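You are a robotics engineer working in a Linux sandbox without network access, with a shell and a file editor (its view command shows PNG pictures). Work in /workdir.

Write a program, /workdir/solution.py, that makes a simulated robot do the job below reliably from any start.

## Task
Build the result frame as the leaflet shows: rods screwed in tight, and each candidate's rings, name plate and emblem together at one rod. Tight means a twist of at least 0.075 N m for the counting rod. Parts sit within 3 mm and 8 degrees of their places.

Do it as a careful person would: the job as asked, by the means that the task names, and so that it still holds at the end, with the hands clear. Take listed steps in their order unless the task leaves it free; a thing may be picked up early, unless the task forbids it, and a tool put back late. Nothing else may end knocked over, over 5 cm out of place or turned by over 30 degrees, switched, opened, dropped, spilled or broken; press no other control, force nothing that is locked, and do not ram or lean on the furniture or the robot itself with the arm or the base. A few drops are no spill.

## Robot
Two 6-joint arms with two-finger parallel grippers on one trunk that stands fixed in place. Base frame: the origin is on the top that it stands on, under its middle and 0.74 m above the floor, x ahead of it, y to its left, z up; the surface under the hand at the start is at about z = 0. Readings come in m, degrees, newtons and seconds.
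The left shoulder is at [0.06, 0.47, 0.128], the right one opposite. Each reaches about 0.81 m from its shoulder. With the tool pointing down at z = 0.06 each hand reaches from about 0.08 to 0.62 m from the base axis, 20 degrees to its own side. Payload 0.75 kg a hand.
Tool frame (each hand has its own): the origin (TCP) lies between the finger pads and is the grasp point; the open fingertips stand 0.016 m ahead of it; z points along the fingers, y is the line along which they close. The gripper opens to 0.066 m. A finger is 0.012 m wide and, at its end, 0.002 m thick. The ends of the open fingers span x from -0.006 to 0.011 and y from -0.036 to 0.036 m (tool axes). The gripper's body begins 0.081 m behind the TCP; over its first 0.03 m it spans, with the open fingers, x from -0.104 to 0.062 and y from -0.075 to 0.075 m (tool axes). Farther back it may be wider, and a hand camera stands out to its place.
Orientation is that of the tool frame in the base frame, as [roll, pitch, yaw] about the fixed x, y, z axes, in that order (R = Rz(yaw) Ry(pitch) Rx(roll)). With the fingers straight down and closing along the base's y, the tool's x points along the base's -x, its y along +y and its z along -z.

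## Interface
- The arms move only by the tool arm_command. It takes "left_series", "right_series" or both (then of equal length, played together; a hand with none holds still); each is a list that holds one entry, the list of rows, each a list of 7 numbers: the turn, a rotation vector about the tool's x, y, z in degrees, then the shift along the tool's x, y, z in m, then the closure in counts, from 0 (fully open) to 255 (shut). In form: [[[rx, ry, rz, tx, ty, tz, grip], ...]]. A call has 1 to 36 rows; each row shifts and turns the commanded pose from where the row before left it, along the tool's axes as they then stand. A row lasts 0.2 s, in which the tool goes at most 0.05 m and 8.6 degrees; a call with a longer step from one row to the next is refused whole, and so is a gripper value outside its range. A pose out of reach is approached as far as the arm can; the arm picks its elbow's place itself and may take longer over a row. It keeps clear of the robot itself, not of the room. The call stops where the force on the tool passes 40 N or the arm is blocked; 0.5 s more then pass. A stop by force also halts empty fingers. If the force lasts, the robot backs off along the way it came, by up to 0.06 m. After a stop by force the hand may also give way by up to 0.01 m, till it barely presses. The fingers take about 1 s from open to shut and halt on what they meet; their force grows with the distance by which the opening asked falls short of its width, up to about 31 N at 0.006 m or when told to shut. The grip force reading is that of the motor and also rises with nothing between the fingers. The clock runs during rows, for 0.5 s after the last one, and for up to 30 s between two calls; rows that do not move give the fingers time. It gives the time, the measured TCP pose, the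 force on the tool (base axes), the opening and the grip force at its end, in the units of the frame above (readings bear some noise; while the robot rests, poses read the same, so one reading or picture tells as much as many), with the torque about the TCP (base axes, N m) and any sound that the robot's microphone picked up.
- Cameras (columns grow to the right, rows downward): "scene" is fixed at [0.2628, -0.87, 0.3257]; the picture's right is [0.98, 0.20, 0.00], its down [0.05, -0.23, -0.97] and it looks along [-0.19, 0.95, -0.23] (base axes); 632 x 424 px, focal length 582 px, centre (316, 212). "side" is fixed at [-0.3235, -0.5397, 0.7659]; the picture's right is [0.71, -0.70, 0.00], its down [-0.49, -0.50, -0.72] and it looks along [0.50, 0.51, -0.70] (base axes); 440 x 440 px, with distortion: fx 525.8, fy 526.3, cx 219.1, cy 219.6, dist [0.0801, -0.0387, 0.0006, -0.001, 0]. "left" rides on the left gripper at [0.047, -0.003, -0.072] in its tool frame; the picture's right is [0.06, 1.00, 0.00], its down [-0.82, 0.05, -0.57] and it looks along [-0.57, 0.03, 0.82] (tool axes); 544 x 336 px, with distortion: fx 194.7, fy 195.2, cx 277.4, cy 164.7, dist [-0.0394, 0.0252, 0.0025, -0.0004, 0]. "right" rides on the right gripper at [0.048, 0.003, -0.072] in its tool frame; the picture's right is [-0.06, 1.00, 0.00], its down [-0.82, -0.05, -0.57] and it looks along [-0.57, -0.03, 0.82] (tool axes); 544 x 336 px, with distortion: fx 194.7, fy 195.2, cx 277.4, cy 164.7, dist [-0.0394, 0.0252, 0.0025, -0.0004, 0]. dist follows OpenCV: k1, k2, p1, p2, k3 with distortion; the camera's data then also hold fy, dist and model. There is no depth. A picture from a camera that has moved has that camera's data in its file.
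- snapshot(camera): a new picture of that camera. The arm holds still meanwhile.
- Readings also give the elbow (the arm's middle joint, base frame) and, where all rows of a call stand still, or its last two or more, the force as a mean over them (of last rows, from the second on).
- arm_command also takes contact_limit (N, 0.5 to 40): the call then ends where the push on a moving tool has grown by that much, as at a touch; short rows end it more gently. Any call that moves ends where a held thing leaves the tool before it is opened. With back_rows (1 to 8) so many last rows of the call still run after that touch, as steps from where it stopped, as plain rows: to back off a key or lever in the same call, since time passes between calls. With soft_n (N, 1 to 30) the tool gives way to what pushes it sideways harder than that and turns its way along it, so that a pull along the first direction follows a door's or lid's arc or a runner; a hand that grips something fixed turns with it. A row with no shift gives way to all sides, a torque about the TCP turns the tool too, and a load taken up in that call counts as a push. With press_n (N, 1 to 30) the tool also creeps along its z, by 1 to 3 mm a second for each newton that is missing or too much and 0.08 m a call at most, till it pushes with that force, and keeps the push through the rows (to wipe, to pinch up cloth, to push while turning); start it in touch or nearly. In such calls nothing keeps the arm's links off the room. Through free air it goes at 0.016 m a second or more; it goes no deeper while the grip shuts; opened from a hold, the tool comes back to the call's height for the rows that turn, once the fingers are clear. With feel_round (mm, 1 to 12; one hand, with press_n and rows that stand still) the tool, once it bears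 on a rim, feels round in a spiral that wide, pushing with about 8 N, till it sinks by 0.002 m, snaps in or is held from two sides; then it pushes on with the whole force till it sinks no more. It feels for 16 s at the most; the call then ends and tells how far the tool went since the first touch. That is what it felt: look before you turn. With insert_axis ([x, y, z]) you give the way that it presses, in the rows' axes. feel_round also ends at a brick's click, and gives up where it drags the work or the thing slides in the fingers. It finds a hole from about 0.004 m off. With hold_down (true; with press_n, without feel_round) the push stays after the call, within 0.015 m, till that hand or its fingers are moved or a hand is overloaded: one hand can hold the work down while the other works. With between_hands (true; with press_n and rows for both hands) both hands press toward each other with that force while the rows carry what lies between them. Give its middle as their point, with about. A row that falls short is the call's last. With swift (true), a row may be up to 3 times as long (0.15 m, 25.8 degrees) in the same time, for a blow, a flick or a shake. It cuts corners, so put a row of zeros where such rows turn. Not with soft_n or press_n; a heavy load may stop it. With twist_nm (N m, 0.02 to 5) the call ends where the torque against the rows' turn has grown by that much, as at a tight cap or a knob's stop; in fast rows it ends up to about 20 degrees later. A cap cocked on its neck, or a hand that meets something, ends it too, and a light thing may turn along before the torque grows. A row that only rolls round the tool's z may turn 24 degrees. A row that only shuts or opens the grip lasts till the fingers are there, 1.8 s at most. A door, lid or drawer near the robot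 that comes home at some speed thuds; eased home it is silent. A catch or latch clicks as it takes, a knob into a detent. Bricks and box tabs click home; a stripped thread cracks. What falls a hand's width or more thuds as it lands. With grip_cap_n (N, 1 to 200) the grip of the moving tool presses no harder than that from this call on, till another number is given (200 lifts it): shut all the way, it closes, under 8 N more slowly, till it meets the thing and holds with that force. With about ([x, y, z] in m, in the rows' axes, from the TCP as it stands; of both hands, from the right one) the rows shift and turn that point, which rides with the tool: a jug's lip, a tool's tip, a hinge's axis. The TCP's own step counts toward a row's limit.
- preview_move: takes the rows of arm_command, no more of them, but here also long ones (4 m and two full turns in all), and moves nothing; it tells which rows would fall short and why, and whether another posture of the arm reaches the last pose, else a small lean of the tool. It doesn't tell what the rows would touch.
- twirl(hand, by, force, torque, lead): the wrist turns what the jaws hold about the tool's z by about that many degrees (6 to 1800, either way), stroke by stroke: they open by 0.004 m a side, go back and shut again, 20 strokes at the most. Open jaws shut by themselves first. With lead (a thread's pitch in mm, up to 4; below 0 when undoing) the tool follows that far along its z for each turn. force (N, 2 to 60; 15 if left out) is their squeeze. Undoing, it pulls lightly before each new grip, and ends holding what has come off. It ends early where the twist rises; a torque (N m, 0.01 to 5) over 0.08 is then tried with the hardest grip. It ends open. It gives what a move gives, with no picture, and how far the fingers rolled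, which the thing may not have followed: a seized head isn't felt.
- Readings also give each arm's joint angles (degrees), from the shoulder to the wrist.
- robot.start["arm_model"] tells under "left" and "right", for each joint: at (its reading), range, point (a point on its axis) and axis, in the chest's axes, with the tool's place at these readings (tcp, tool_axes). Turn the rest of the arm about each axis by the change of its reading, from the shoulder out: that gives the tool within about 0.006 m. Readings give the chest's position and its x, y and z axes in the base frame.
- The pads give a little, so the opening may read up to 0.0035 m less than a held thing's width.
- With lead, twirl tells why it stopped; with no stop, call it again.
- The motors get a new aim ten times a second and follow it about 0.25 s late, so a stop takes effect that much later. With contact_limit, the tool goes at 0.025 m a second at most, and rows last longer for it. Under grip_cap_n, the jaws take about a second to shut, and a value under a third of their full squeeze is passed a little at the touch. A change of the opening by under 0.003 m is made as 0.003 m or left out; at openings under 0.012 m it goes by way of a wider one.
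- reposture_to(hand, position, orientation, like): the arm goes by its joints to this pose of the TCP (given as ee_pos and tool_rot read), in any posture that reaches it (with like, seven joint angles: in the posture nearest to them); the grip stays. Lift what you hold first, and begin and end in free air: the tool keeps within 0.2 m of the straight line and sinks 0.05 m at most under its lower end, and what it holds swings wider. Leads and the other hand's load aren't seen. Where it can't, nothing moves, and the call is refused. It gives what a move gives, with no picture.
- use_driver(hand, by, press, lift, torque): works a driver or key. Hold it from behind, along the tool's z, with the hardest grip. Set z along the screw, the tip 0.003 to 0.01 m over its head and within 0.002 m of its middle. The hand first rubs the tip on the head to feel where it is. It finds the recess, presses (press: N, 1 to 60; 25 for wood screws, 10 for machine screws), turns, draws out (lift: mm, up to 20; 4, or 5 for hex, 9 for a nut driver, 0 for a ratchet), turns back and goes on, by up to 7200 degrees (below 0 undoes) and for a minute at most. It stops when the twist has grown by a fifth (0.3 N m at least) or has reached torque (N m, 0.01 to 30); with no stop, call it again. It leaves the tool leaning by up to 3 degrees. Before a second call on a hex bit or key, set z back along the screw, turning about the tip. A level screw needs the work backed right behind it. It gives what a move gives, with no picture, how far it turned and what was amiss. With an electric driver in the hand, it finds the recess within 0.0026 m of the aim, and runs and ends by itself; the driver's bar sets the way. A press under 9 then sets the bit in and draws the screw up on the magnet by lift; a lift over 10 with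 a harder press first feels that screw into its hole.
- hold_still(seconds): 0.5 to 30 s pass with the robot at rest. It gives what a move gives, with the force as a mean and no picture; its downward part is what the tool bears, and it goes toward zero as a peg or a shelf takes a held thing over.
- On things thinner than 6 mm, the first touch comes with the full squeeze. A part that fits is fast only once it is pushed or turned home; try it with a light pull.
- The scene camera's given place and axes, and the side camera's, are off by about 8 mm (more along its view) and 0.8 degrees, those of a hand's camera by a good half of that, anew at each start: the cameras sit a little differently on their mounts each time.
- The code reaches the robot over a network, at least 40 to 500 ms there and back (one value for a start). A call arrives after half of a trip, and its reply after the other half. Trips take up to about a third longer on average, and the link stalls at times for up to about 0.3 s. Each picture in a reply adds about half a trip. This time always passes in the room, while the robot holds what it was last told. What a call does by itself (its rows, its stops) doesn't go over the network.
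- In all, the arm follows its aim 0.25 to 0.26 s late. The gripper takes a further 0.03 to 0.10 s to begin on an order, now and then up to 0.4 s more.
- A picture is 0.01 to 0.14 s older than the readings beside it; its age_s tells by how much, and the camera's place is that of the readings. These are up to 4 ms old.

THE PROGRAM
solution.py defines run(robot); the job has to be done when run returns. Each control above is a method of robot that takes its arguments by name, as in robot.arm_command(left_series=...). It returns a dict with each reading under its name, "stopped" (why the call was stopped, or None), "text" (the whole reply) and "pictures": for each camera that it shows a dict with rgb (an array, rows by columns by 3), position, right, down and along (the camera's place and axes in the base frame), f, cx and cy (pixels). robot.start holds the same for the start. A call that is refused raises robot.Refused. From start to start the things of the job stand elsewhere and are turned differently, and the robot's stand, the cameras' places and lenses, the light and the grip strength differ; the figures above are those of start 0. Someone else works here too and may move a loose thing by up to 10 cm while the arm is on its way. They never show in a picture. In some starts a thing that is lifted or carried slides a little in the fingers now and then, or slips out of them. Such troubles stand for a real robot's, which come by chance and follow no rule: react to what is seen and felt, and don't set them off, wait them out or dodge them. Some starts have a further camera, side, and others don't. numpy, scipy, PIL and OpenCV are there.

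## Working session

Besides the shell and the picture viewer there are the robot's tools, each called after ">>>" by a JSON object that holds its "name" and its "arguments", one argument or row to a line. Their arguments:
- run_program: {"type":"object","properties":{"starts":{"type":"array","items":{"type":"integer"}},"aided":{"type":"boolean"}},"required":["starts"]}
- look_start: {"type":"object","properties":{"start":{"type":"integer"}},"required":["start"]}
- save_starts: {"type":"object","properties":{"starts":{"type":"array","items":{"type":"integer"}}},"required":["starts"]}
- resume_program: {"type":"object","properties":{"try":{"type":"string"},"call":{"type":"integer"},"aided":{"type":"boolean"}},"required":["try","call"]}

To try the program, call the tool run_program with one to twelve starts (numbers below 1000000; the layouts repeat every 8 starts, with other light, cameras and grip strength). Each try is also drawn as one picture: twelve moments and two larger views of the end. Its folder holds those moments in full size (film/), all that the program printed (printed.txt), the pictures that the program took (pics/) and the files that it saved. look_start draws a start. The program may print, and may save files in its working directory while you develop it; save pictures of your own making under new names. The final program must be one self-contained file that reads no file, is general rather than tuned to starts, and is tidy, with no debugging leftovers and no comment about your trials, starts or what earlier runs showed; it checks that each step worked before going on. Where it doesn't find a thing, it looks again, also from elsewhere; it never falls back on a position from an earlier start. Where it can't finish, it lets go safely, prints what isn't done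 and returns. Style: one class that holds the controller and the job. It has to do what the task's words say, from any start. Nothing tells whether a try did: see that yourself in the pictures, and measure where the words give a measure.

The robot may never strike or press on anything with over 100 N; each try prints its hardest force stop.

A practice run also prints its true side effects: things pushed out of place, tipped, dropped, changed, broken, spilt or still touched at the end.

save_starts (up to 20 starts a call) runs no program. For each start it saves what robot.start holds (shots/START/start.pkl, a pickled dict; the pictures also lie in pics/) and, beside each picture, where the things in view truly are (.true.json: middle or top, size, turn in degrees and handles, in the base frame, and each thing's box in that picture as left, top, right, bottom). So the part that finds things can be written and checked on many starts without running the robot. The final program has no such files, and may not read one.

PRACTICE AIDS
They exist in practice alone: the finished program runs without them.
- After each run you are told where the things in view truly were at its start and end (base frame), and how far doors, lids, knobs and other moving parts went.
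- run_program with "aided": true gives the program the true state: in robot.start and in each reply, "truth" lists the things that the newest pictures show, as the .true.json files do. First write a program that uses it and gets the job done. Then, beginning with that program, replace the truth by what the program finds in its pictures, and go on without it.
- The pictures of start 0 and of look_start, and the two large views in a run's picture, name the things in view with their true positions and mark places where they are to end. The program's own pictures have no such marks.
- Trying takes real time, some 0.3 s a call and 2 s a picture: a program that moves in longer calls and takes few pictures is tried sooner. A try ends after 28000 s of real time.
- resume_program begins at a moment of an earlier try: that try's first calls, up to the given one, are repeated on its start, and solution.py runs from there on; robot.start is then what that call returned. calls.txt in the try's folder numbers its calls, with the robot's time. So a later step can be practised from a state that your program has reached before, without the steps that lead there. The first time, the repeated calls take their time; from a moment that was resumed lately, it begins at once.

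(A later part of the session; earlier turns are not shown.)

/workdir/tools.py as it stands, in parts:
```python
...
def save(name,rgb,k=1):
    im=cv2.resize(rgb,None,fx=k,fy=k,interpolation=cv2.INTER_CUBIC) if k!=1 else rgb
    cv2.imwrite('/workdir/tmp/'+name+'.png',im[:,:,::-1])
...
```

```bash
cd /workdir && cat src/d_job*
```

```text
    # ------------------------------------------------------------ keeping track of the parts

    def take_stock(self):
        """Surveys the table with both hands, calibrates them and finds the parts."""
        for arm in self.arms.values():
            if self.joints(arm)[2] < JOINT_LOW[2]:
                self.attempt(self.bend, arm)
        for lift in (0, 0.02, 0.04):
            stations = [(x, y, z + lift, azimuth, tilt) for x, y, z, azimuth, tilt in STATIONS]
            views = [view for arm in self.arms.values() for view in self.survey(arm, stations)]
            if self.calibrate(views):
                break
            self.base.pose = None
        else:
            raise RuntimeError("the base does not show clearly")
        loose = [part for part in self.parts if part.pose is None and part.slot is None]
        missing = [part for part in loose if not self.find(views, part)]
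        found = [part for part in self.parts if part.pose is not None]
        self.fit(views, found, RESTING, (3, 2), list(self.arms.values()))
        for part in missing:
            self.search(part)
        if self.rack.pose is None:
            raise RuntimeError("the rack is nowhere to be seen")
        self.fill_rack()

    def fill_rack(self):
        for rod in self.rods:
            if not rod.done and rod.holder is None and rod.rest is UPRIGHT:
                rod.pose, rod.lost = self.rack.pose @ rod.slot, False

    def confirm(self, views, part):
        """Refines the pose of a part on the table in close pictures, and tells whether it shows there."""
        before = part.pose
        footing = before @ inv(part.rest)
        part.pose = shift(*footing[:2, 3]) @ turn(Z, yaw_of(footing)) @ part.rest
        if self.support(self.fit(views, [part], REVISITED, (12, 7, 4, 2))) > (0.4 if part is self.base else 0.5):
            return True
        part.pose = before
        return False

    def search(self, part, views=()):
        """Looks for a part round where it was last, then all over the table. Tells whether it was found."""
        views, arms, rounds = list(views), list(self.arms.values()), []
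        if part.pose is not None:
            x, y = part.pose[:2, 3]
            arms.sort(key=lambda arm: -y * SIDE[arm.hand])
            rounds = [(arms[0], (x, -abs(y), 0.24, azimuth, 0)) for azimuth in (0, 90, -90)]
        self.failed_grasps = []
        for arm, station in rounds + list(product(arms, STATIONS + MORE_STATIONS)):
            views += self.survey(arm, [station])
            if len(views) > 1 and self.find(views[-6:], part):
                return True
        return False

    def locate(self, views, part):
        """Makes sure where a part is, and tells whether that is still where it was thought to be."""
        before = part.pose
        seen = self.confirm(views, part)
        if not seen:
            print(f"The {part.name} does not show where it was.")
            if not self.search(part, views):
                raise RuntimeError(f"the {part.name} is nowhere to be seen")
        if part is self.rack:
            self.fill_rack()
        return seen and norm(part.pose[:3, 3] - before[:3, 3]) < 0.005

    # ------------------------------------------------------------ planning a grip

    def grasps(self, part):
        """The ways to take a part: the tool's pose in the part's frame, its tilt, the width, and whether
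        the hand can hold the part upright in that grasp."""
        grips, tilts = part.grips, TILTS
        if part.rest is not UPRIGHT:
            grips, tilts = grips + LYING_GRIPS.get(part.kind, []), RAISING_TILTS
        for (rank, (height, direction, width)), angle, tilt in product(enumerate(grips), part.turns, tilts):
            grip = part.rest @ shift(0, 0, height * MM) @ turn(Z, direction + angle)
            if abs(grip[2, 0]) < 0.1:
                tool = shift(*grip[:3, 3]) @ pointing_down(yaw_of(grip) - 90, tilt) @ shift(*-PAD)
                tool[2, 3] += max(0, 0.0035 - apply(tool, self.finger_points)[:, 2].min())
                pose = inv(part.rest) @ tool
                yield SimpleNamespace(
                    pose=pose, tilt=tilt, width=width * MM, rank=rank, middle=np.array([0, 0, height * MM]),
                    across=turn(Z, direction + angle)[:3, 0], upright=pose[2, 2] < -0.45 and self.clears_table(pose))

    def clears_table(self, tool):
        return apply(tool, self.body_points)[:, 2].min() > 0.006

    def merit(self, arm, tool, width, rise, part, graze=0.001):
        """How well an arm can come straight down to a pose from so high; None if it cannot."""
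        poses = [shift(0, 0, z) @ tool for z in np.linspace(0, rise, 3)]
        joints = [self.solve(arm, pose) for pose in poses]
        if any(q is None for q in joints) or not self.clears_table(tool):
            return None
        points = self.hand_points(width)
        room = min(self.clearance(apply(pose, points), [part], 0.012) for pose in poses)
        slack = np.minimum(np.min(joints, axis=0) - JOINT_LOW, JOINT_HIGH - np.max(joints, axis=0))
        cramped = np.maximum(0, [10, 10, 25, 10, 15, 20] - slack).sum()
        return None if room < -graze else 10 * np.sqrt(max(room, 0) / 0.012) - 0.15 * cramped - 0.02 * abs(joints[0][3])

    def plans(self, part, seat):
        """The ways to bring a part to a seat, best first: arm, grasp and the turn with which it arrives.
        The last ones have no turn: they only serve to put it somewhere handier."""
        plans, arrivals = [], {}
        for arm, grasp in product(self.arms.values(), self.grasps(part)):
            tool = part.pose @ grasp.pose
            if any(arm is other and norm(to_twist(inv(tool) @ pose)) < 0.3 for other, pose in self.failed_grasps):
                continue
            start = self.merit(arm, tool, self.opening(grasp), self.approach(part, tool), part)
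            if start is None:
                continue
            start -= 0.06 * abs(grasp.tilt - 20 * (part.kind == "rod")) + 2 * grasp.rank
            detours = 1 if grasp.upright else 2
            plans.append(SimpleNamespace(arm=arm, grasp=grasp, turn=None, score=start - 100 * detours))
            for angle in part.turns if grasp.upright else ():
                end = seat @ turn(Z, angle) @ grasp.pose
                key = arm.hand, (np.round(end, 3) + 0.0).tobytes()
                if key not in arrivals:
                    arrivals[key] = self.merit(arm, end, grasp.width + RELEASE, self.entry(part, seat) + HOVER, part)
                if arrivals[key] is not None:
                    swing = abs(self.solve(arm, tool)[5] - self.solve(arm, end)[5])
                    score = start + arrivals[key] - 0.004 * swing
                    plans.append(SimpleNamespace(arm=arm, grasp=grasp, turn=turn(Z, angle), score=score))
        return sorted(plans, key=lambda plan: -plan.score)

    def plan(self, part, seat):
        """The best of those ways whose ends the robot agrees to reach; None if there is none."""
        verdicts = {}

        def agrees(arm, tool, rise):
            key = arm.hand, (np.round(tool, 3) + 0.0).tobytes()
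            if key not in verdicts:
                self.make_way(arm)
                verdicts[key] = self.reaches(arm, tool, rise)
            return verdicts[key]

        nearer_mast = shift(*-0.008 * unit(seat[:3, 3] * [1, 1, 0]))
        for plan in self.plans(part, seat):
            tool = part.pose @ plan.grasp.pose
            if agrees(plan.arm, tool, self.approach(part, tool)) and (plan.turn is None or agrees(
                    plan.arm, nearer_mast @ seat @ plan.turn @ plan.grasp.pose, self.entry(part, seat) + HOVER)):
                return plan
        return None

    @staticmethod
    def opening(grasp):
        return min(grasp.width + 0.015, FULL_OPENING)

    def approach(self, part, tool):
        """How far above its grasp the fingers clear the part's top."""
        return apply(part.pose, part.points)[:, 2].max() - apply(tool, self.finger_points)[:, 2].min() + 0.02

    def entry(self, part, seat):
        """How far above its seat a part meets what takes it."""
        if part.kind == "ring":
            return self.base.pose[2, 3] + (BASE_TOP + ROD_LENGTH) * MM - seat[2, 3]
        return part.entry * MM

    # ------------------------------------------------------------ handling a part

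    def holds(self, arm, grasp):
        return abs(self.width(arm) - grasp.width + 0.0015) < 0.003

    def is_empty(self, arm):
        return self.width(arm) < 0.003

    def lose(self, arm, last_pose):
        """Notes that the held part has slipped out, so that it is looked for."""
        part, arm.load = arm.load, None
        part.pose, part.holder, part.lost = last_pose, None, True
        print(f"The {part.name} has slipped out of the fingers.")
        self.set_grip(arm, self.opening(arm.grasp))

    def pick(self, arm, part, grasp):
        """Looks at a part from above, takes it and lifts it. Tells whether it is in the hand."""
        stand = self.rack if part.kind == "rod" and part.rest is UPRIGHT else part
        tool = part.pose @ grasp.pose
        rise = self.approach(part, tool)
        self.set_grip(arm, self.opening(grasp))
        above = shift(0, 0, rise) @ tool
        if not self.travel(arm, above):
            self.failed_grasps.append((arm, tool))
            return False
        self.settle(arm, above, within=0.004, tries=2)
        if not self.locate([self.look(arm)], stand):
            return False
        tool = part.pose @ grasp.pose
        if all(self.move(arm, shift(0, 0, height) @ tool, PAD) for height in (rise / 2, 0.004)):
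            self.settle(arm, tool, PAD, within=0.0012, tries=4)
        self.relax(arm)
        resting, in_tool = part.pose, inv(self.tool(arm)) @ part.pose
        arrived = norm(self.offset(arm, tool, PAD)) < 0.004
        if arrived:
            self.set_grip(arm, 0)
        if arrived and self.holds(arm, grasp):
            part.pose, part.holder, arm.load, arm.grasp = self.clasped(in_tool, grasp), arm, part, grasp
        else:
            self.failed_grasps.append((arm, tool))
            self.set_grip(arm, self.opening(grasp))
        self.move(arm, shift(0, 0, 0.05 if stand is self.rack else 0.03) @ self.tool(arm))
        if arm.load and not self.holds(arm, grasp):
            self.lose(arm, resting)
        return arm.load is part

    @staticmethod
    def clasped(pose, grasp):
        """A part's pose in the tool's frame once the fingers have squared and centred it."""
        middle, across = apply(pose, grasp.middle), pose[:3, :3] @ grasp.across
        squared = from_twist(np.r_[middle * [1, 0, 1], np.cross(across, Y * np.sign(across[1]))])
        return squared @ shift(*-middle) @ pose

    def check_load(self, views, part):
        """Fits the held part to pictures, and follows it if it has slid or swivelled in the fingers."""
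        before, hinge, spread = part.pose, self.hinge(part.pose), SLID_ROD if part.kind == "rod" else SLID
        best = self.agreement(self.fit(views, [part], HELD, (4, 2, 2), plain=True)) + 0.05, part.pose
        for slide, swivel in product((0, -4, 4, -9, -14, -19, -24), (0, -5, 5, -10, 10, -16, 16)):
            if abs(slide) > 4 and best[0] > 0.5:
                break
            part.pose = hinge @ shift(0, 0, slide * MM) @ turn(Y, swivel) @ inv(hinge) @ before
            score = self.agreement(self.fit(views, [part], spread, (7, 4, 2), priors=[before], plain=True))
            off = to_twist(inv(hinge) @ part.pose @ inv(before) @ hinge)
            score -= 0.01 * norm(off / spread / [2, 2, 1, 2, 1, 2])
            if score > best[0]:
                best = score, part.pose
        part.pose = best[1]
        return best[0]

    @staticmethod
    def tip(part):
        """The middle of a held part's lower end, in the tool's frame."""
        return apply(part.pose, [0, 0, part.points[:, 2].min()])

    def aim(self, arm, part, place):
        """Holds the part over its place and looks at both from two heights. Tells whether it can go in."""
        for attempt in range(3):
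            seat, views = self.base.pose @ place, []
            goal, entry = seat @ inv(part.pose), self.entry(part, seat)
            if self.merit(arm, goal, arm.grasp.width + RELEASE, entry + HOVER / 2, part, graze=0.004) is None:
                return False
            for height in (HOVER, HOVER / 2):
                above = shift(0, 0, entry + height) @ goal
                go = self.move if norm(self.offset(arm, above)[:2]) < 0.02 else self.travel
                go(arm, above)
                if not self.holds(arm, arm.grasp) or norm(self.offset(arm, above)) > 0.02:
                    return False
                views.append(self.look(arm))
            self.check_load(views, part)
            (self.confirm if attempt else self.locate)(views, self.base)
            if norm(self.offset(arm, self.base.pose @ place @ inv(part.pose), self.tip(part))[:2]) < 0.006:
                return True
        return False

    def sink(self, arm, part, mouth, depth):
        """Lowers the held part in short steps till it is so far below the mouth or bears on something,
        which it presses only lightly. Returns how far below the mouth it got."""
        tip, goal, free = self.tip(part), mouth @ inv(part.pose), []
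        for height in (0.007, 0.0045, 0.0025):
            self.move(arm, shift(0, 0, height) @ goal, tip)
            free.append(self.lag(arm, tip))
        off, stalls = self.offset(arm, goal, tip), 0
        for _ in range(20):
            push, guided = self.lag(arm, tip) - np.mean(free), off[2] < -0.0025
            if off[2] < -depth or stalls == 3:
                break
            allowed = PUSH * (2 if guided or off[2] > 0.0015 else 1)
            step = np.clip(allowed - push, 0.0003, 0.002)
            if not self.move(arm, shift(*off[:2] * guided, off[2] - step) @ goal, tip):
                break
            before, off = off, self.offset(arm, goal, tip)
            stalls = stalls + 1 if push > allowed / 2 and before[2] - off[2] < 0.0003 else 0
        self.relax(arm)
        return -off[2]

    def entered(self, arm, part, mouth):
        """Looks how far the whole of the held part has got below the mouth."""
        self.check_load([self.look(arm)], part)
        way = apply(mouth, part.points) - apply(self.tool(arm) @ part.pose, part.points)
        return way[:, 2].min() if norm(way.mean(0)[:2]) < 0.005 else 0

    def insert(self, arm, part, place):
        """Brings the held part to its place on the base and lowers it in, trying round about till it goes."""
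        depth, sunk = 0.0025 if part.kind == "rod" else 0.0055, 0
        for count, aside in enumerate(TRIES):
            if (count % 3 == 0 or sunk > depth / 2) and not self.aim(arm, part, place):
                return False
            seat = self.base.pose @ place
            mouth = shift(0, 0, self.entry(part, seat)) @ seat
            sunk = self.sink(arm, part, shift(*aside) @ mouth, depth)
            if sunk > depth:
                self.lower(arm, part, seat)
            if not self.holds(arm, arm.grasp):
                return False
            if sunk > depth / 2 and self.entered(arm, part, mouth) > depth:
                return True
        return False

    def lower(self, arm, part, seat):
        """Takes a part that has entered down to its seat; a ring as far as the rod lets the hand come."""
        goal, tip = seat @ inv(part.pose), self.tip(part)
        if part.kind == "ring":
            points = self.hand_points(self.width(arm))
            while self.clearance(apply(goal, points)) < 0.002:
                goal = shift(0, 0, 0.002) @ goal
        stride = 0.03 if part.kind == "ring" else 0.012
        while (height := self.offset(arm, goal, tip)[2]) > 0.008:
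            wanted = max(0.004, height - stride)
            self.move(arm, shift(0, 0, wanted) @ goal, tip, speed=0.012)
            off = self.offset(arm, goal, tip)
            if norm(off[:2]) > 0.0045 or off[2] > min(wanted + 0.009, height - 0.001):
                self.relax(arm)
                return False
        self.move(arm, shift(0, 0, -0.003) @ goal, tip, speed=0.004)
        off = self.offset(arm, goal, tip)
        self.relax(arm)
        return norm(off[:2]) < 0.0045 and off[2] < 0.0025

    def release(self, arm):
        """Opens the fingers a little, draws them up clear of the part and turns the camera on it."""
        part, tool = arm.load, self.tool(arm)
        part.pose, part.holder, arm.load = tool @ part.pose, None, None
        self.set_grip(arm, arm.grasp.width + RELEASE)
        top = max(apply(part.pose, part.points)[:, 2].max(), (BASE_TOP + ROD_LENGTH) * MM)
        rise = top - apply(tool, self.finger_points)[:, 2].min() + 0.02
        way_up = self.climb(arm, tool, tool[2, 3] + rise) or self.straight(arm, tool, shift(0, 0, rise) @ tool)
        self.play(arm, way_up, speed=0.02)
        self.set_grip(arm, FULL_OPENING)
        if lean_of(tool) > 15:
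            self.travel(arm, tool @ shift(0, 0, rise / tool[2, 2]))

    def spots(self, arm, part):
        """Where a held part can be put away, best first: a rod in the rack, anything else on a free spot.
        A lying part that cannot be raised in its grasp is laid where the next grasp can raise it."""
        if part.kind == "rod" and arm.grasp.upright:
            return [self.rack.pose @ part.slot @ turn(Z, angle) for angle in part.turns]
        places = sorted(product(np.arange(0.1, 0.35, 0.03), np.arange(0.15, 0.36, 0.03)),
                        key=lambda place: np.hypot(place[0] - 0.22, place[1] - 0.2))
        spots = (shift(x, y * SIDE[arm.hand]) @ turn(Z, angle) @ (UPRIGHT if arm.grasp.upright else part.rest)
                 for (x, y), angle in product(places, range(0, 360, 45)))
        return (spot for spot in spots if self.clearance(apply(spot, part.points)) > 0.025
                and (arm.grasp.upright or self.can_raise(arm, part, spot)))

    def can_raise(self, arm, part, pose):
        """Whether the arm has plenty of room to take a part that lies so, in a grasp that sets it upright."""
        return any((self.merit(arm, pose @ grasp.pose, self.opening(grasp), 0.05, part) or 0) > 5
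                   and self.reaches(arm, pose @ grasp.pose, 0.05) for grasp in self.grasps(part) if grasp.upright)

    def set_down(self, arm, part, spot):
        """Sets the held part on a spot and lets go of it there."""
        goal = spot @ inv(part.pose)
        if self.merit(arm, goal, arm.grasp.width + RELEASE, 0.06, part) is None or not self.reaches(arm, goal, 0.06):
            return False
        if not self.travel(arm, shift(0, 0, 0.06) @ goal) or self.is_empty(arm):
            return False
        self.check_load([self.look(arm)], part)
        # A part that has slid out of its grip hangs lower, and so touches down early.
        if not self.lower(arm, part, spot) and self.holds(arm, arm.grasp):
            return False
        self.release(arm)
        part.pose, part.rest = spot, UPRIGHT if arm.grasp.upright else part.rest
        return True

    def put_away(self, arm):
        """Empties a hand: sets its part down, unless that has slipped out."""
        part = arm.load
        for spot in self.spots(arm, part):
            if self.is_empty(arm):
                self.lose(arm, shift(*self.tool(arm)[:2, 3]))
            if part.lost or self.set_down(arm, part, spot):
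                return
        raise RuntimeError(f"there is no room to set the {part.name} down")

    def is_seated(self, arm, part, place):
        """Looks whether a part sits in its place on the base, and if in doubt again from round about."""
        x, y = (self.base.pose @ place)[:2, 3] * [1, -SIDE[arm.hand]]
        stations = [(x - 0.09 * np.cos(a), y - 0.09 * np.sin(a), 0.2, np.degrees(a), 10) for a in (0.8, 1.6, 2.4)]
        for station in [None] + stations:
            views = self.survey(arm, [station]) if station else [self.look(arm)]
            self.confirm(views, self.base)
            part.pose = self.base.pose @ place
            support = self.support(self.fit(views, [part], SEATED, (4, 2, 2)))
            off = inv(self.base.pose @ place) @ part.pose
            if support > (0.45 if part.kind == "ring" else 0.35) and norm(off[:3, 3]) < 0.0025 and lean_of(off) < 5:
                return True
        return False

    def put_in(self, part, place):
        """Takes a part from where it is to its place on the base, trying again where that fails."""
        self.failed_grasps, blocked = [], False
        for _ in range(8):
            if part.lost and not self.search(part):
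                raise RuntimeError(f"the {part.name} is nowhere to be seen")
            plan = self.plan(part, self.base.pose @ place)
            if plan is None and blocked:
                raise RuntimeError(f"no hand can take the {part.name}")
            part.lost = blocked = plan is None
            if blocked or not self.pick(plan.arm, part, plan.grasp):
                continue
            arm = plan.arm
            if plan.turn is None or not self.insert(arm, part, place @ plan.turn):
                self.put_away(arm)
                continue
            self.release(arm)
            if part.kind == "rod" or self.is_seated(arm, part, place @ plan.turn):
                return
            if not self.search(part):
                self.doubts.append(f"the {part.name} went in, but does not show well in its place")
                return
        raise RuntimeError(f"the {part.name} does not go in")

    def attach(self, part, place):
        """From now on a part counts as a piece of the base."""
        self.base.solids = self.base.solids + moved(part.solids, place)
        part.pose, part.done = None, True

    # ------------------------------------------------------------ screwing a rod in

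    def grip_rod(self, arm, rod, place, azimuth, inset):
        """Looks how high a rod stands on its thread and grips it from above, this far from the wrist's axis."""
        def goal():
            return self.base.pose @ place @ shift(0, 0, 0.08) @ pointing_down(azimuth) @ shift(-inset)
        self.settle(arm, goal(), within=0.002, tries=2)
        views = [self.look(arm)]
        self.confirm(views, self.base)
        rod.pose = self.base.pose @ place @ shift(0, 0, THREAD_LENGTH / 2 * MM)
        self.fit(views, [rod], THREADED, (12, 7, 4, 2))
        self.settle(arm, goal(), within=0.0008, tries=4)
        self.relax(arm)
        return self.set_grip(arm, 0) > 0.007

    def run_in(self, arm, loose):
        """One stroke with a gripped rod, which ends early where the twist rises over those of a loose rod.
        Returns the angle turned and whether it rose."""
        turned = 0
        while turned <= 270:
            twist, turned = self.roll(arm, 30), turned + 30
            if len(loose) < 10 or twist < np.median(loose) + 0.05:
                loose.append(twist)
                continue
            twist, turned = np.mean([self.roll(arm, 5) for _ in range(3)]), turned + 15
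            if twist > np.median(loose) + 0.05:
                return turned, True
        return turned, False

    def tighten(self, arm):
        """One short stroke on a seated rod, and on with open fingers. Returns the angle turned and the
        twist on the rod, which is the difference between the two."""
        gripping = [self.roll(arm, 6) for _ in range(5)][1:]
        self.set_grip(arm, ROD_OPENING)
        return 54, np.mean(gripping) - np.mean([self.roll(arm, 6) for _ in range(4)])

    def screw(self, rod, place):
        """Turns a rod in stroke by stroke till it is down and the twist rises, then till the fingers slip."""
        stand = self.base.pose @ place @ shift(0, 0, 0.08)
        arm = self.arms["left" if stand[1, 3] > 0 else "right"]
        joints = self.solve(arm, stand @ pointing_down(0))
        if joints is None:
            raise RuntimeError("a rod stands out of reach")
        azimuth = 150 - SIDE[arm.hand] * joints[5]
        self.make_way(arm)
        self.set_grip(arm, ROD_OPENING)
        for _ in range(3):
            self.travel(arm, self.base.pose @ place @ shift(0, 0, 0.15) @ pointing_down(azimuth))
            if self.locate([self.look(arm)], self.base):
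                break
        loose, twists, seated = [], [], False
        for _ in range(30):
            gripped = self.grip_rod(arm, rod, place, azimuth, 0.0025 if seated else 0.001)
            if seated and rod.pose[2, 3] - (self.base.pose @ place)[2, 3] < 0.0025:
                turned, twist = self.tighten(arm)
                seated = twist > TIGHT / 2
                twists = twists + [twist] if seated else []
            else:
                turned, seated = self.run_in(arm, loose)
                self.set_grip(arm, ROD_OPENING)
            self.roll(arm, -turned)
            # The readings are noisy, so the nearer they are to the limit, the more strokes are made.
            if len(twists) > 1 and np.mean(twists) > TIGHT + 0.025 / np.sqrt(len(twists)):
                break
            if len(twists) > 5 or not gripped:
                break
        self.move(arm, shift(0, 0, 0.06) @ self.tool(arm))
        if not (gripped and twists):
            raise RuntimeError("a rod does not screw home")
        print(f"A rod is home with a twist of {np.mean(twists):.3f} N m.")
        if np.mean(twists) < TIGHT:
            self.doubts.append("the fingers slip on a rod before it reads as tight")

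    # ------------------------------------------------------------ the steps

    def steps(self):
        """The leaflet's steps in their order: each part with its place on the base."""
        def place(x, k, z):
            return shift(x * MM, (1 - k) * PITCH * MM, (BASE_TOP + z) * MM)
        bar = ROD_LENGTH - SOCKET_DEPTH
        return ([(rod, place(HOLE_X, k, 0)) for k, rod in enumerate(self.rods)]
                + [(ring, place(HOLE_X, k, n * RING_HEIGHT)) for k in range(3) for n, ring in enumerate(self.rings[k])]
                + [(plate, place(POCKET_X, k, 0)) for k, plate in enumerate(self.plates)]
                + [(self.bar, place(HOLE_X, 1, bar))]
                + [(emblem, place(HOLE_X, k, bar + BAR_HEIGHT)) for k, emblem in enumerate(self.emblems)])

    def fit_part(self, part, place):
        if part.kind == "rod":
            self.put_in(part, place @ shift(0, 0, THREAD_LENGTH * MM))
            self.screw(part, place)
        else:
            self.put_in(part, place)
        self.attach(part, place)

    def attempt(self, action, *arguments):
        try:
            action(*arguments)
        except (RuntimeError, self.robot.Refused) as trouble:
            print(f"Stopped: {trouble}.")

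    def assemble(self):
        self.take_stock()
        for part, place in self.steps():
            self.fit_part(part, place)

    def clear_hand(self, arm):
        if arm.load:
            self.put_away(arm)
        self.park(arm)

    def build(self):
        self.attempt(self.assemble)
        for arm in sorted(self.arms.values(), key=lambda arm: arm.parked):
            self.attempt(self.clear_hand, arm)
        undone = [part.name for part, _ in self.steps() if not part.done]
        if undone:
            print(f"Not put in: {', '.join(undone)}.")
        for doubt in self.doubts:
            print(f"Not certain: {doubt}.")
        if not undone and not self.doubts:
            print("The result frame is built.")
```

```bash
cd /workdir && python - <<'E'
from PIL import Image, ImageDraw
import glob
fs=sorted(glob.glob('runs/039_start1071/pics/*.png'))[-12:]
W,H=544,336
im=Image.new('RGB',(W*3,H*4))
for i,f in enumerate(fs):
    a=Image.open(f).convert('RGB'); ImageDraw.Draw(a).text((4,4),f.split('/')[-1],fill=(255,255,0))
    im.paste(a,((i%3)*W,(i//3)*H))
im.save('/tmp/m1071.png')
E
```

```text
(no output)
```

View /tmp/m1071.png

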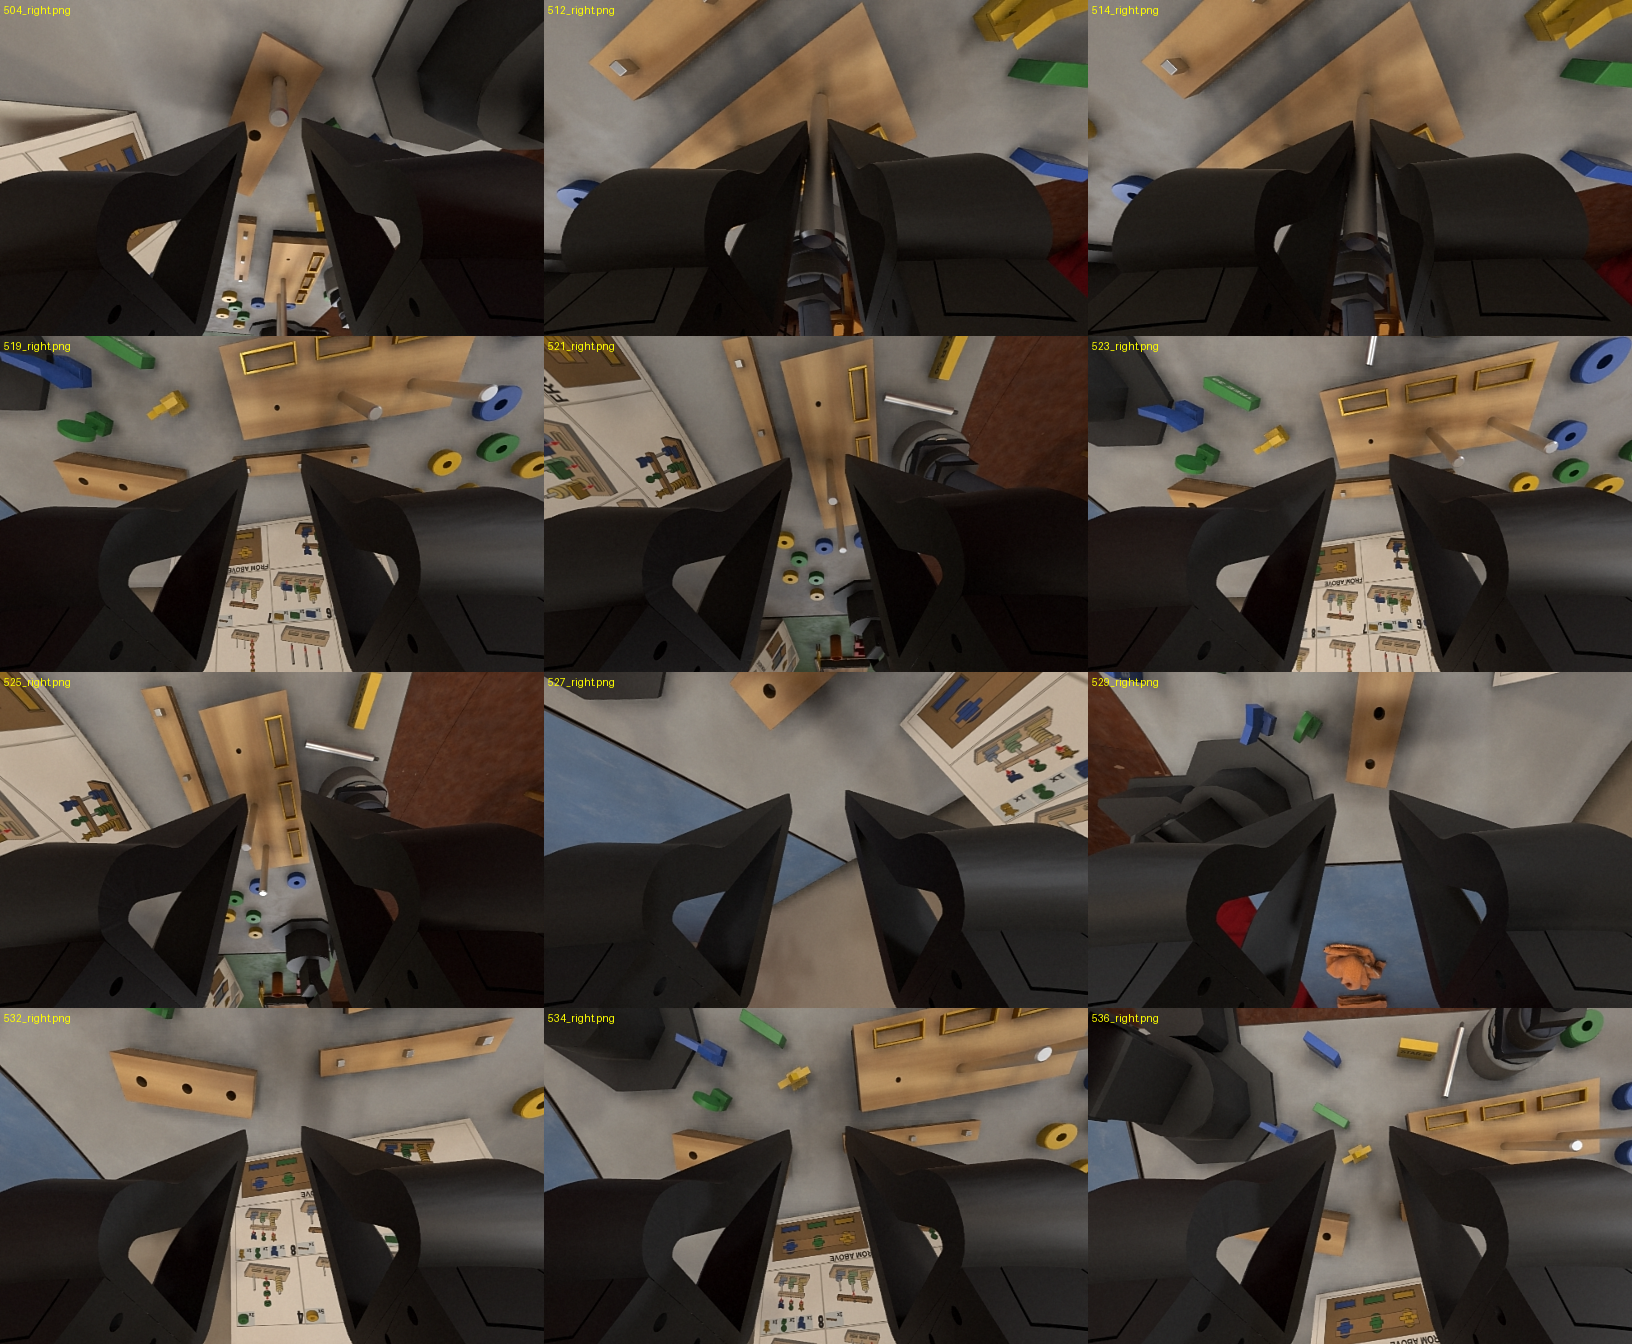

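```bash
cd /workdir && for s in 87 1055 1023 90 91 92 93 94 96 97 98; do echo "== $s: $(tr '\n' '|' < runs/039_start$s/printed.txt)"; cmp runs/039_start$s/solution.py solution.py; done; python - <<'E'
from PIL import Image, ImageDraw
S=[87,1055,1023,90,91,92,93,94,96,97,98]
for name,ss in (('a',S[:6]),('b',S[6:])):
    im=Image.new('RGB',(1280,1200))
    for i,s in enumerate(ss):
        a=Image.open(f'runs/039_start{s}/film.png').convert('RGB').crop((0,600,640,1000))
        ImageDraw.Draw(a).text((30,4),str(s),fill=(255,255,255))
        im.paste(a,((i%2)*640,(i//2)*400))
    im.save(f'/tmp/ends_{name}.png')
E
ls runs/039_start98/film
```

```text
== 87: A rod is home with a twist of 0.120 N m.|A rod is home with a twist of 0.147 N m.|A rod is home with a twist of 0.120 N m.|The result frame is built.|
== 1055: A rod is home with a twist of 0.128 N m.|A rod is home with a twist of 0.122 N m.|A rod is home with a twist of 0.184 N m.|The result frame is built.|
== 1023: A rod is home with a twist of 0.119 N m.|A rod is home with a twist of 0.107 N m.|A rod is home with a twist of 0.117 N m.|The result frame is built.|
== 90: A rod is home with a twist of 0.139 N m.|A rod is home with a twist of 0.130 N m.|A rod is home with a twist of 0.126 N m.|The result frame is built.|
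== 91: A rod is home with a twist of 0.094 N m.|A rod is home with a twist of 0.099 N m.|A rod is home with a twist of 0.097 N m.|The result frame is built.|
== 92: A rod is home with a twist of 0.125 N m.|A rod is home with a twist of 0.107 N m.|A rod is home with a twist of 0.124 N m.|The result frame is built.|
== 93: A rod is home with a twist of 0.097 N m.|A rod is home with a twist of 0.106 N m.|A rod is home with a twist of 0.131 N m.|The result frame is built.|
== 94: A rod is home with a twist of 0.111 N m.|A rod is home with a twist of 0.146 N m.|A rod is home with a twist of 0.131 N m.|The result frame is built.|
== 96: A rod is home with a twist of 0.136 N m.|A rod is home with a twist of 0.115 N m.|A rod is home with a twist of 0.107 N m.|The result frame is built.|
== 97: A rod is home with a twist of 0.097 N m.|A rod is home with a twist of 0.112 N m.|A rod is home with a twist of 0.104 N m.|The result frame is built.|
== 98: A rod is home with a twist of 0.106 N m.|A rod is home with a twist of 0.100 N m.|A rod is home with a twist of 0.106 N m.|The result frame is built.|
00_0s.png
01_60s.png
02_125s.png
03_195s.png
04_270s.png
05_421s.png
06_578s.png
07_833s.png
08_977s.png
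09_1204s.png
10_1413s.png
11_1720s.png
```

View /tmp/ends_a.png

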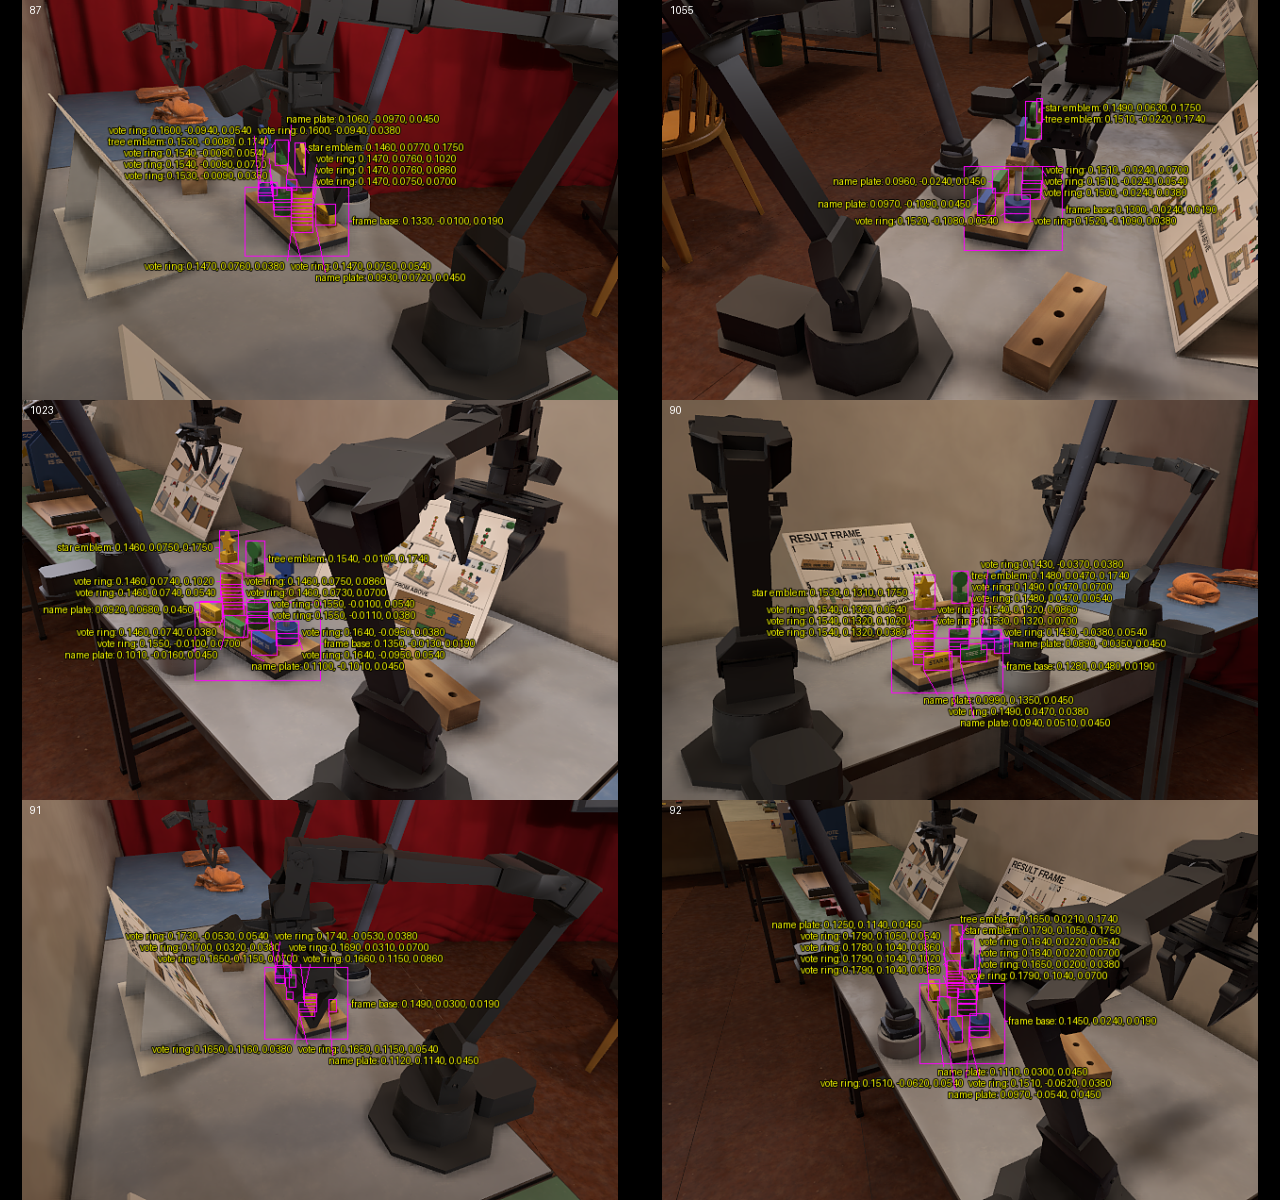

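View /tmp/ends_b.png

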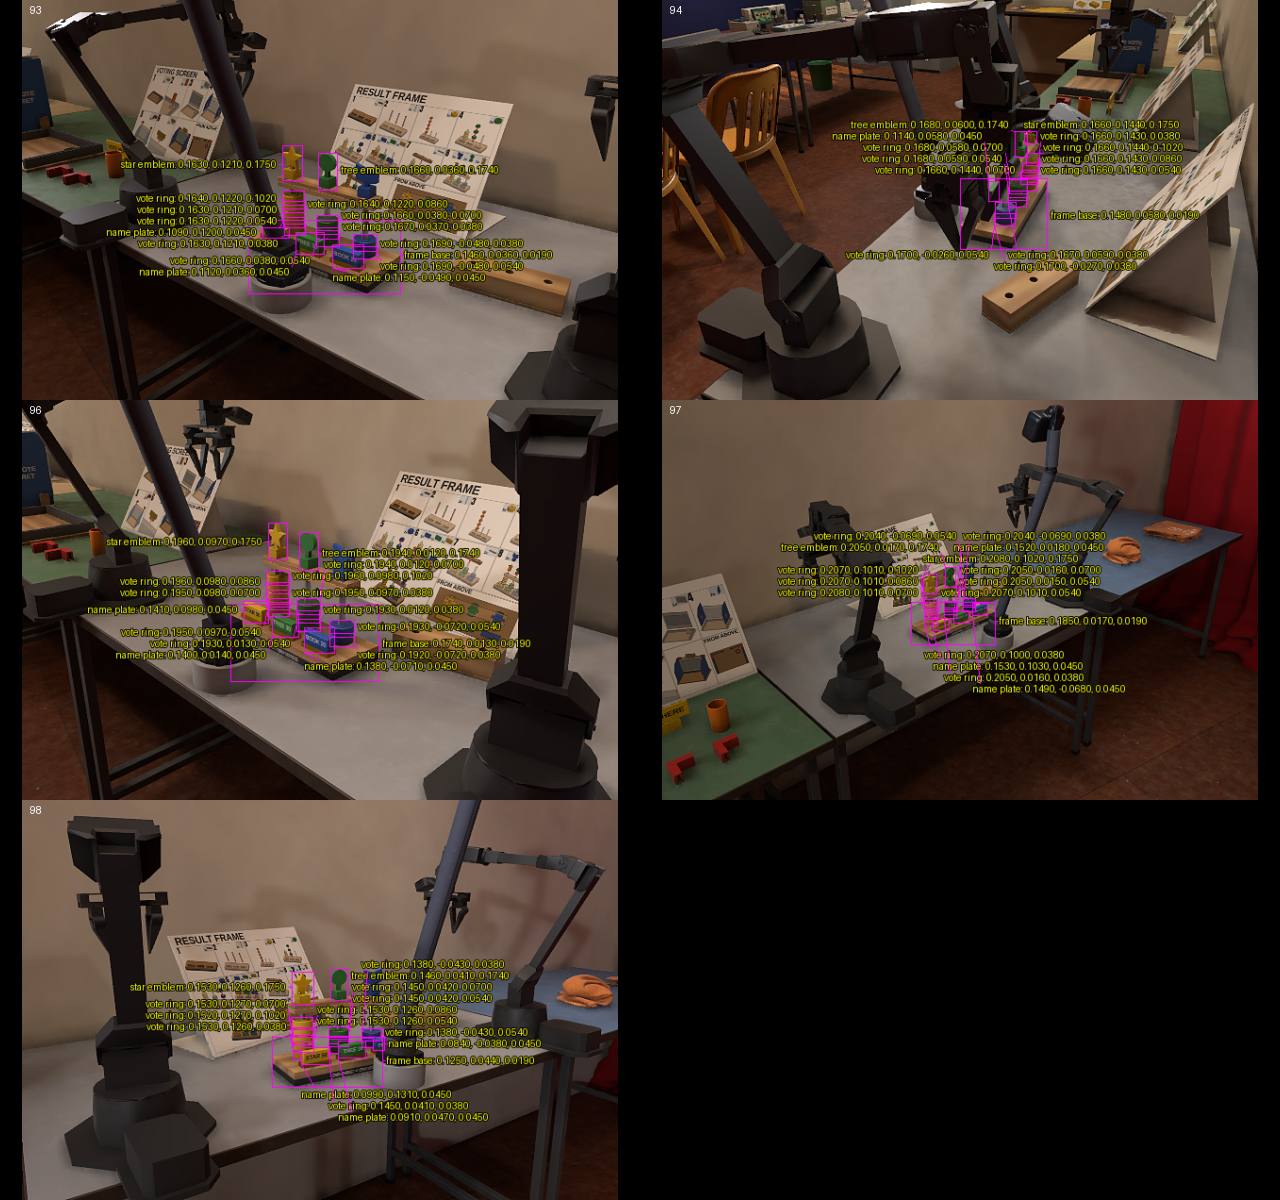

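```bash
cd /workdir && python - <<'E'
from PIL import Image, ImageDraw
import glob
W,H=544,336
im=Image.new('RGB',(W*3,H*2))
for r,s in enumerate((91,94)):
    fs=sorted(glob.glob(f'runs/039_start{s}/pics/*.png'),key=lambda f:int(f.split('/')[-1].split('_')[0]))
    for c,f in enumerate([fs[-9],fs[-5],fs[-1]]):
        a=Image.open(f).convert('RGB'); ImageDraw.Draw(a).text((4,4),f'{s} '+f.split('/')[-1],fill=(255,255,0))
        im.paste(a,(c*W,r*H))
im.save('/tmp/ends_c.png')
E
python -m py_compile solution.py && echo compiles; grep -nE "open\(|pickle|truth|imwrite|np\.save|np\.load|TODO|debug" solution.py; grep -nE "^(import|from|class|def run)" solution.py; grep -niE "#.*(start [0-9]|trial|run [0-9]|earlier)" solution.py; awk 'length>120' solution.py | wc -l; tail -5 solution.py
```

```text
compiles
7:from itertools import product
8:from types import SimpleNamespace
10:import cv2
11:import numpy as np
12:from numpy.linalg import inv, norm
13:from scipy.spatial import ConvexHull
14:from scipy.spatial.transform import Rotation
447:class ResultFrameJob:
1519:def run(robot):
0
            print("The result frame is built.")


def run(robot):
    ResultFrameJob(robot).build()
```

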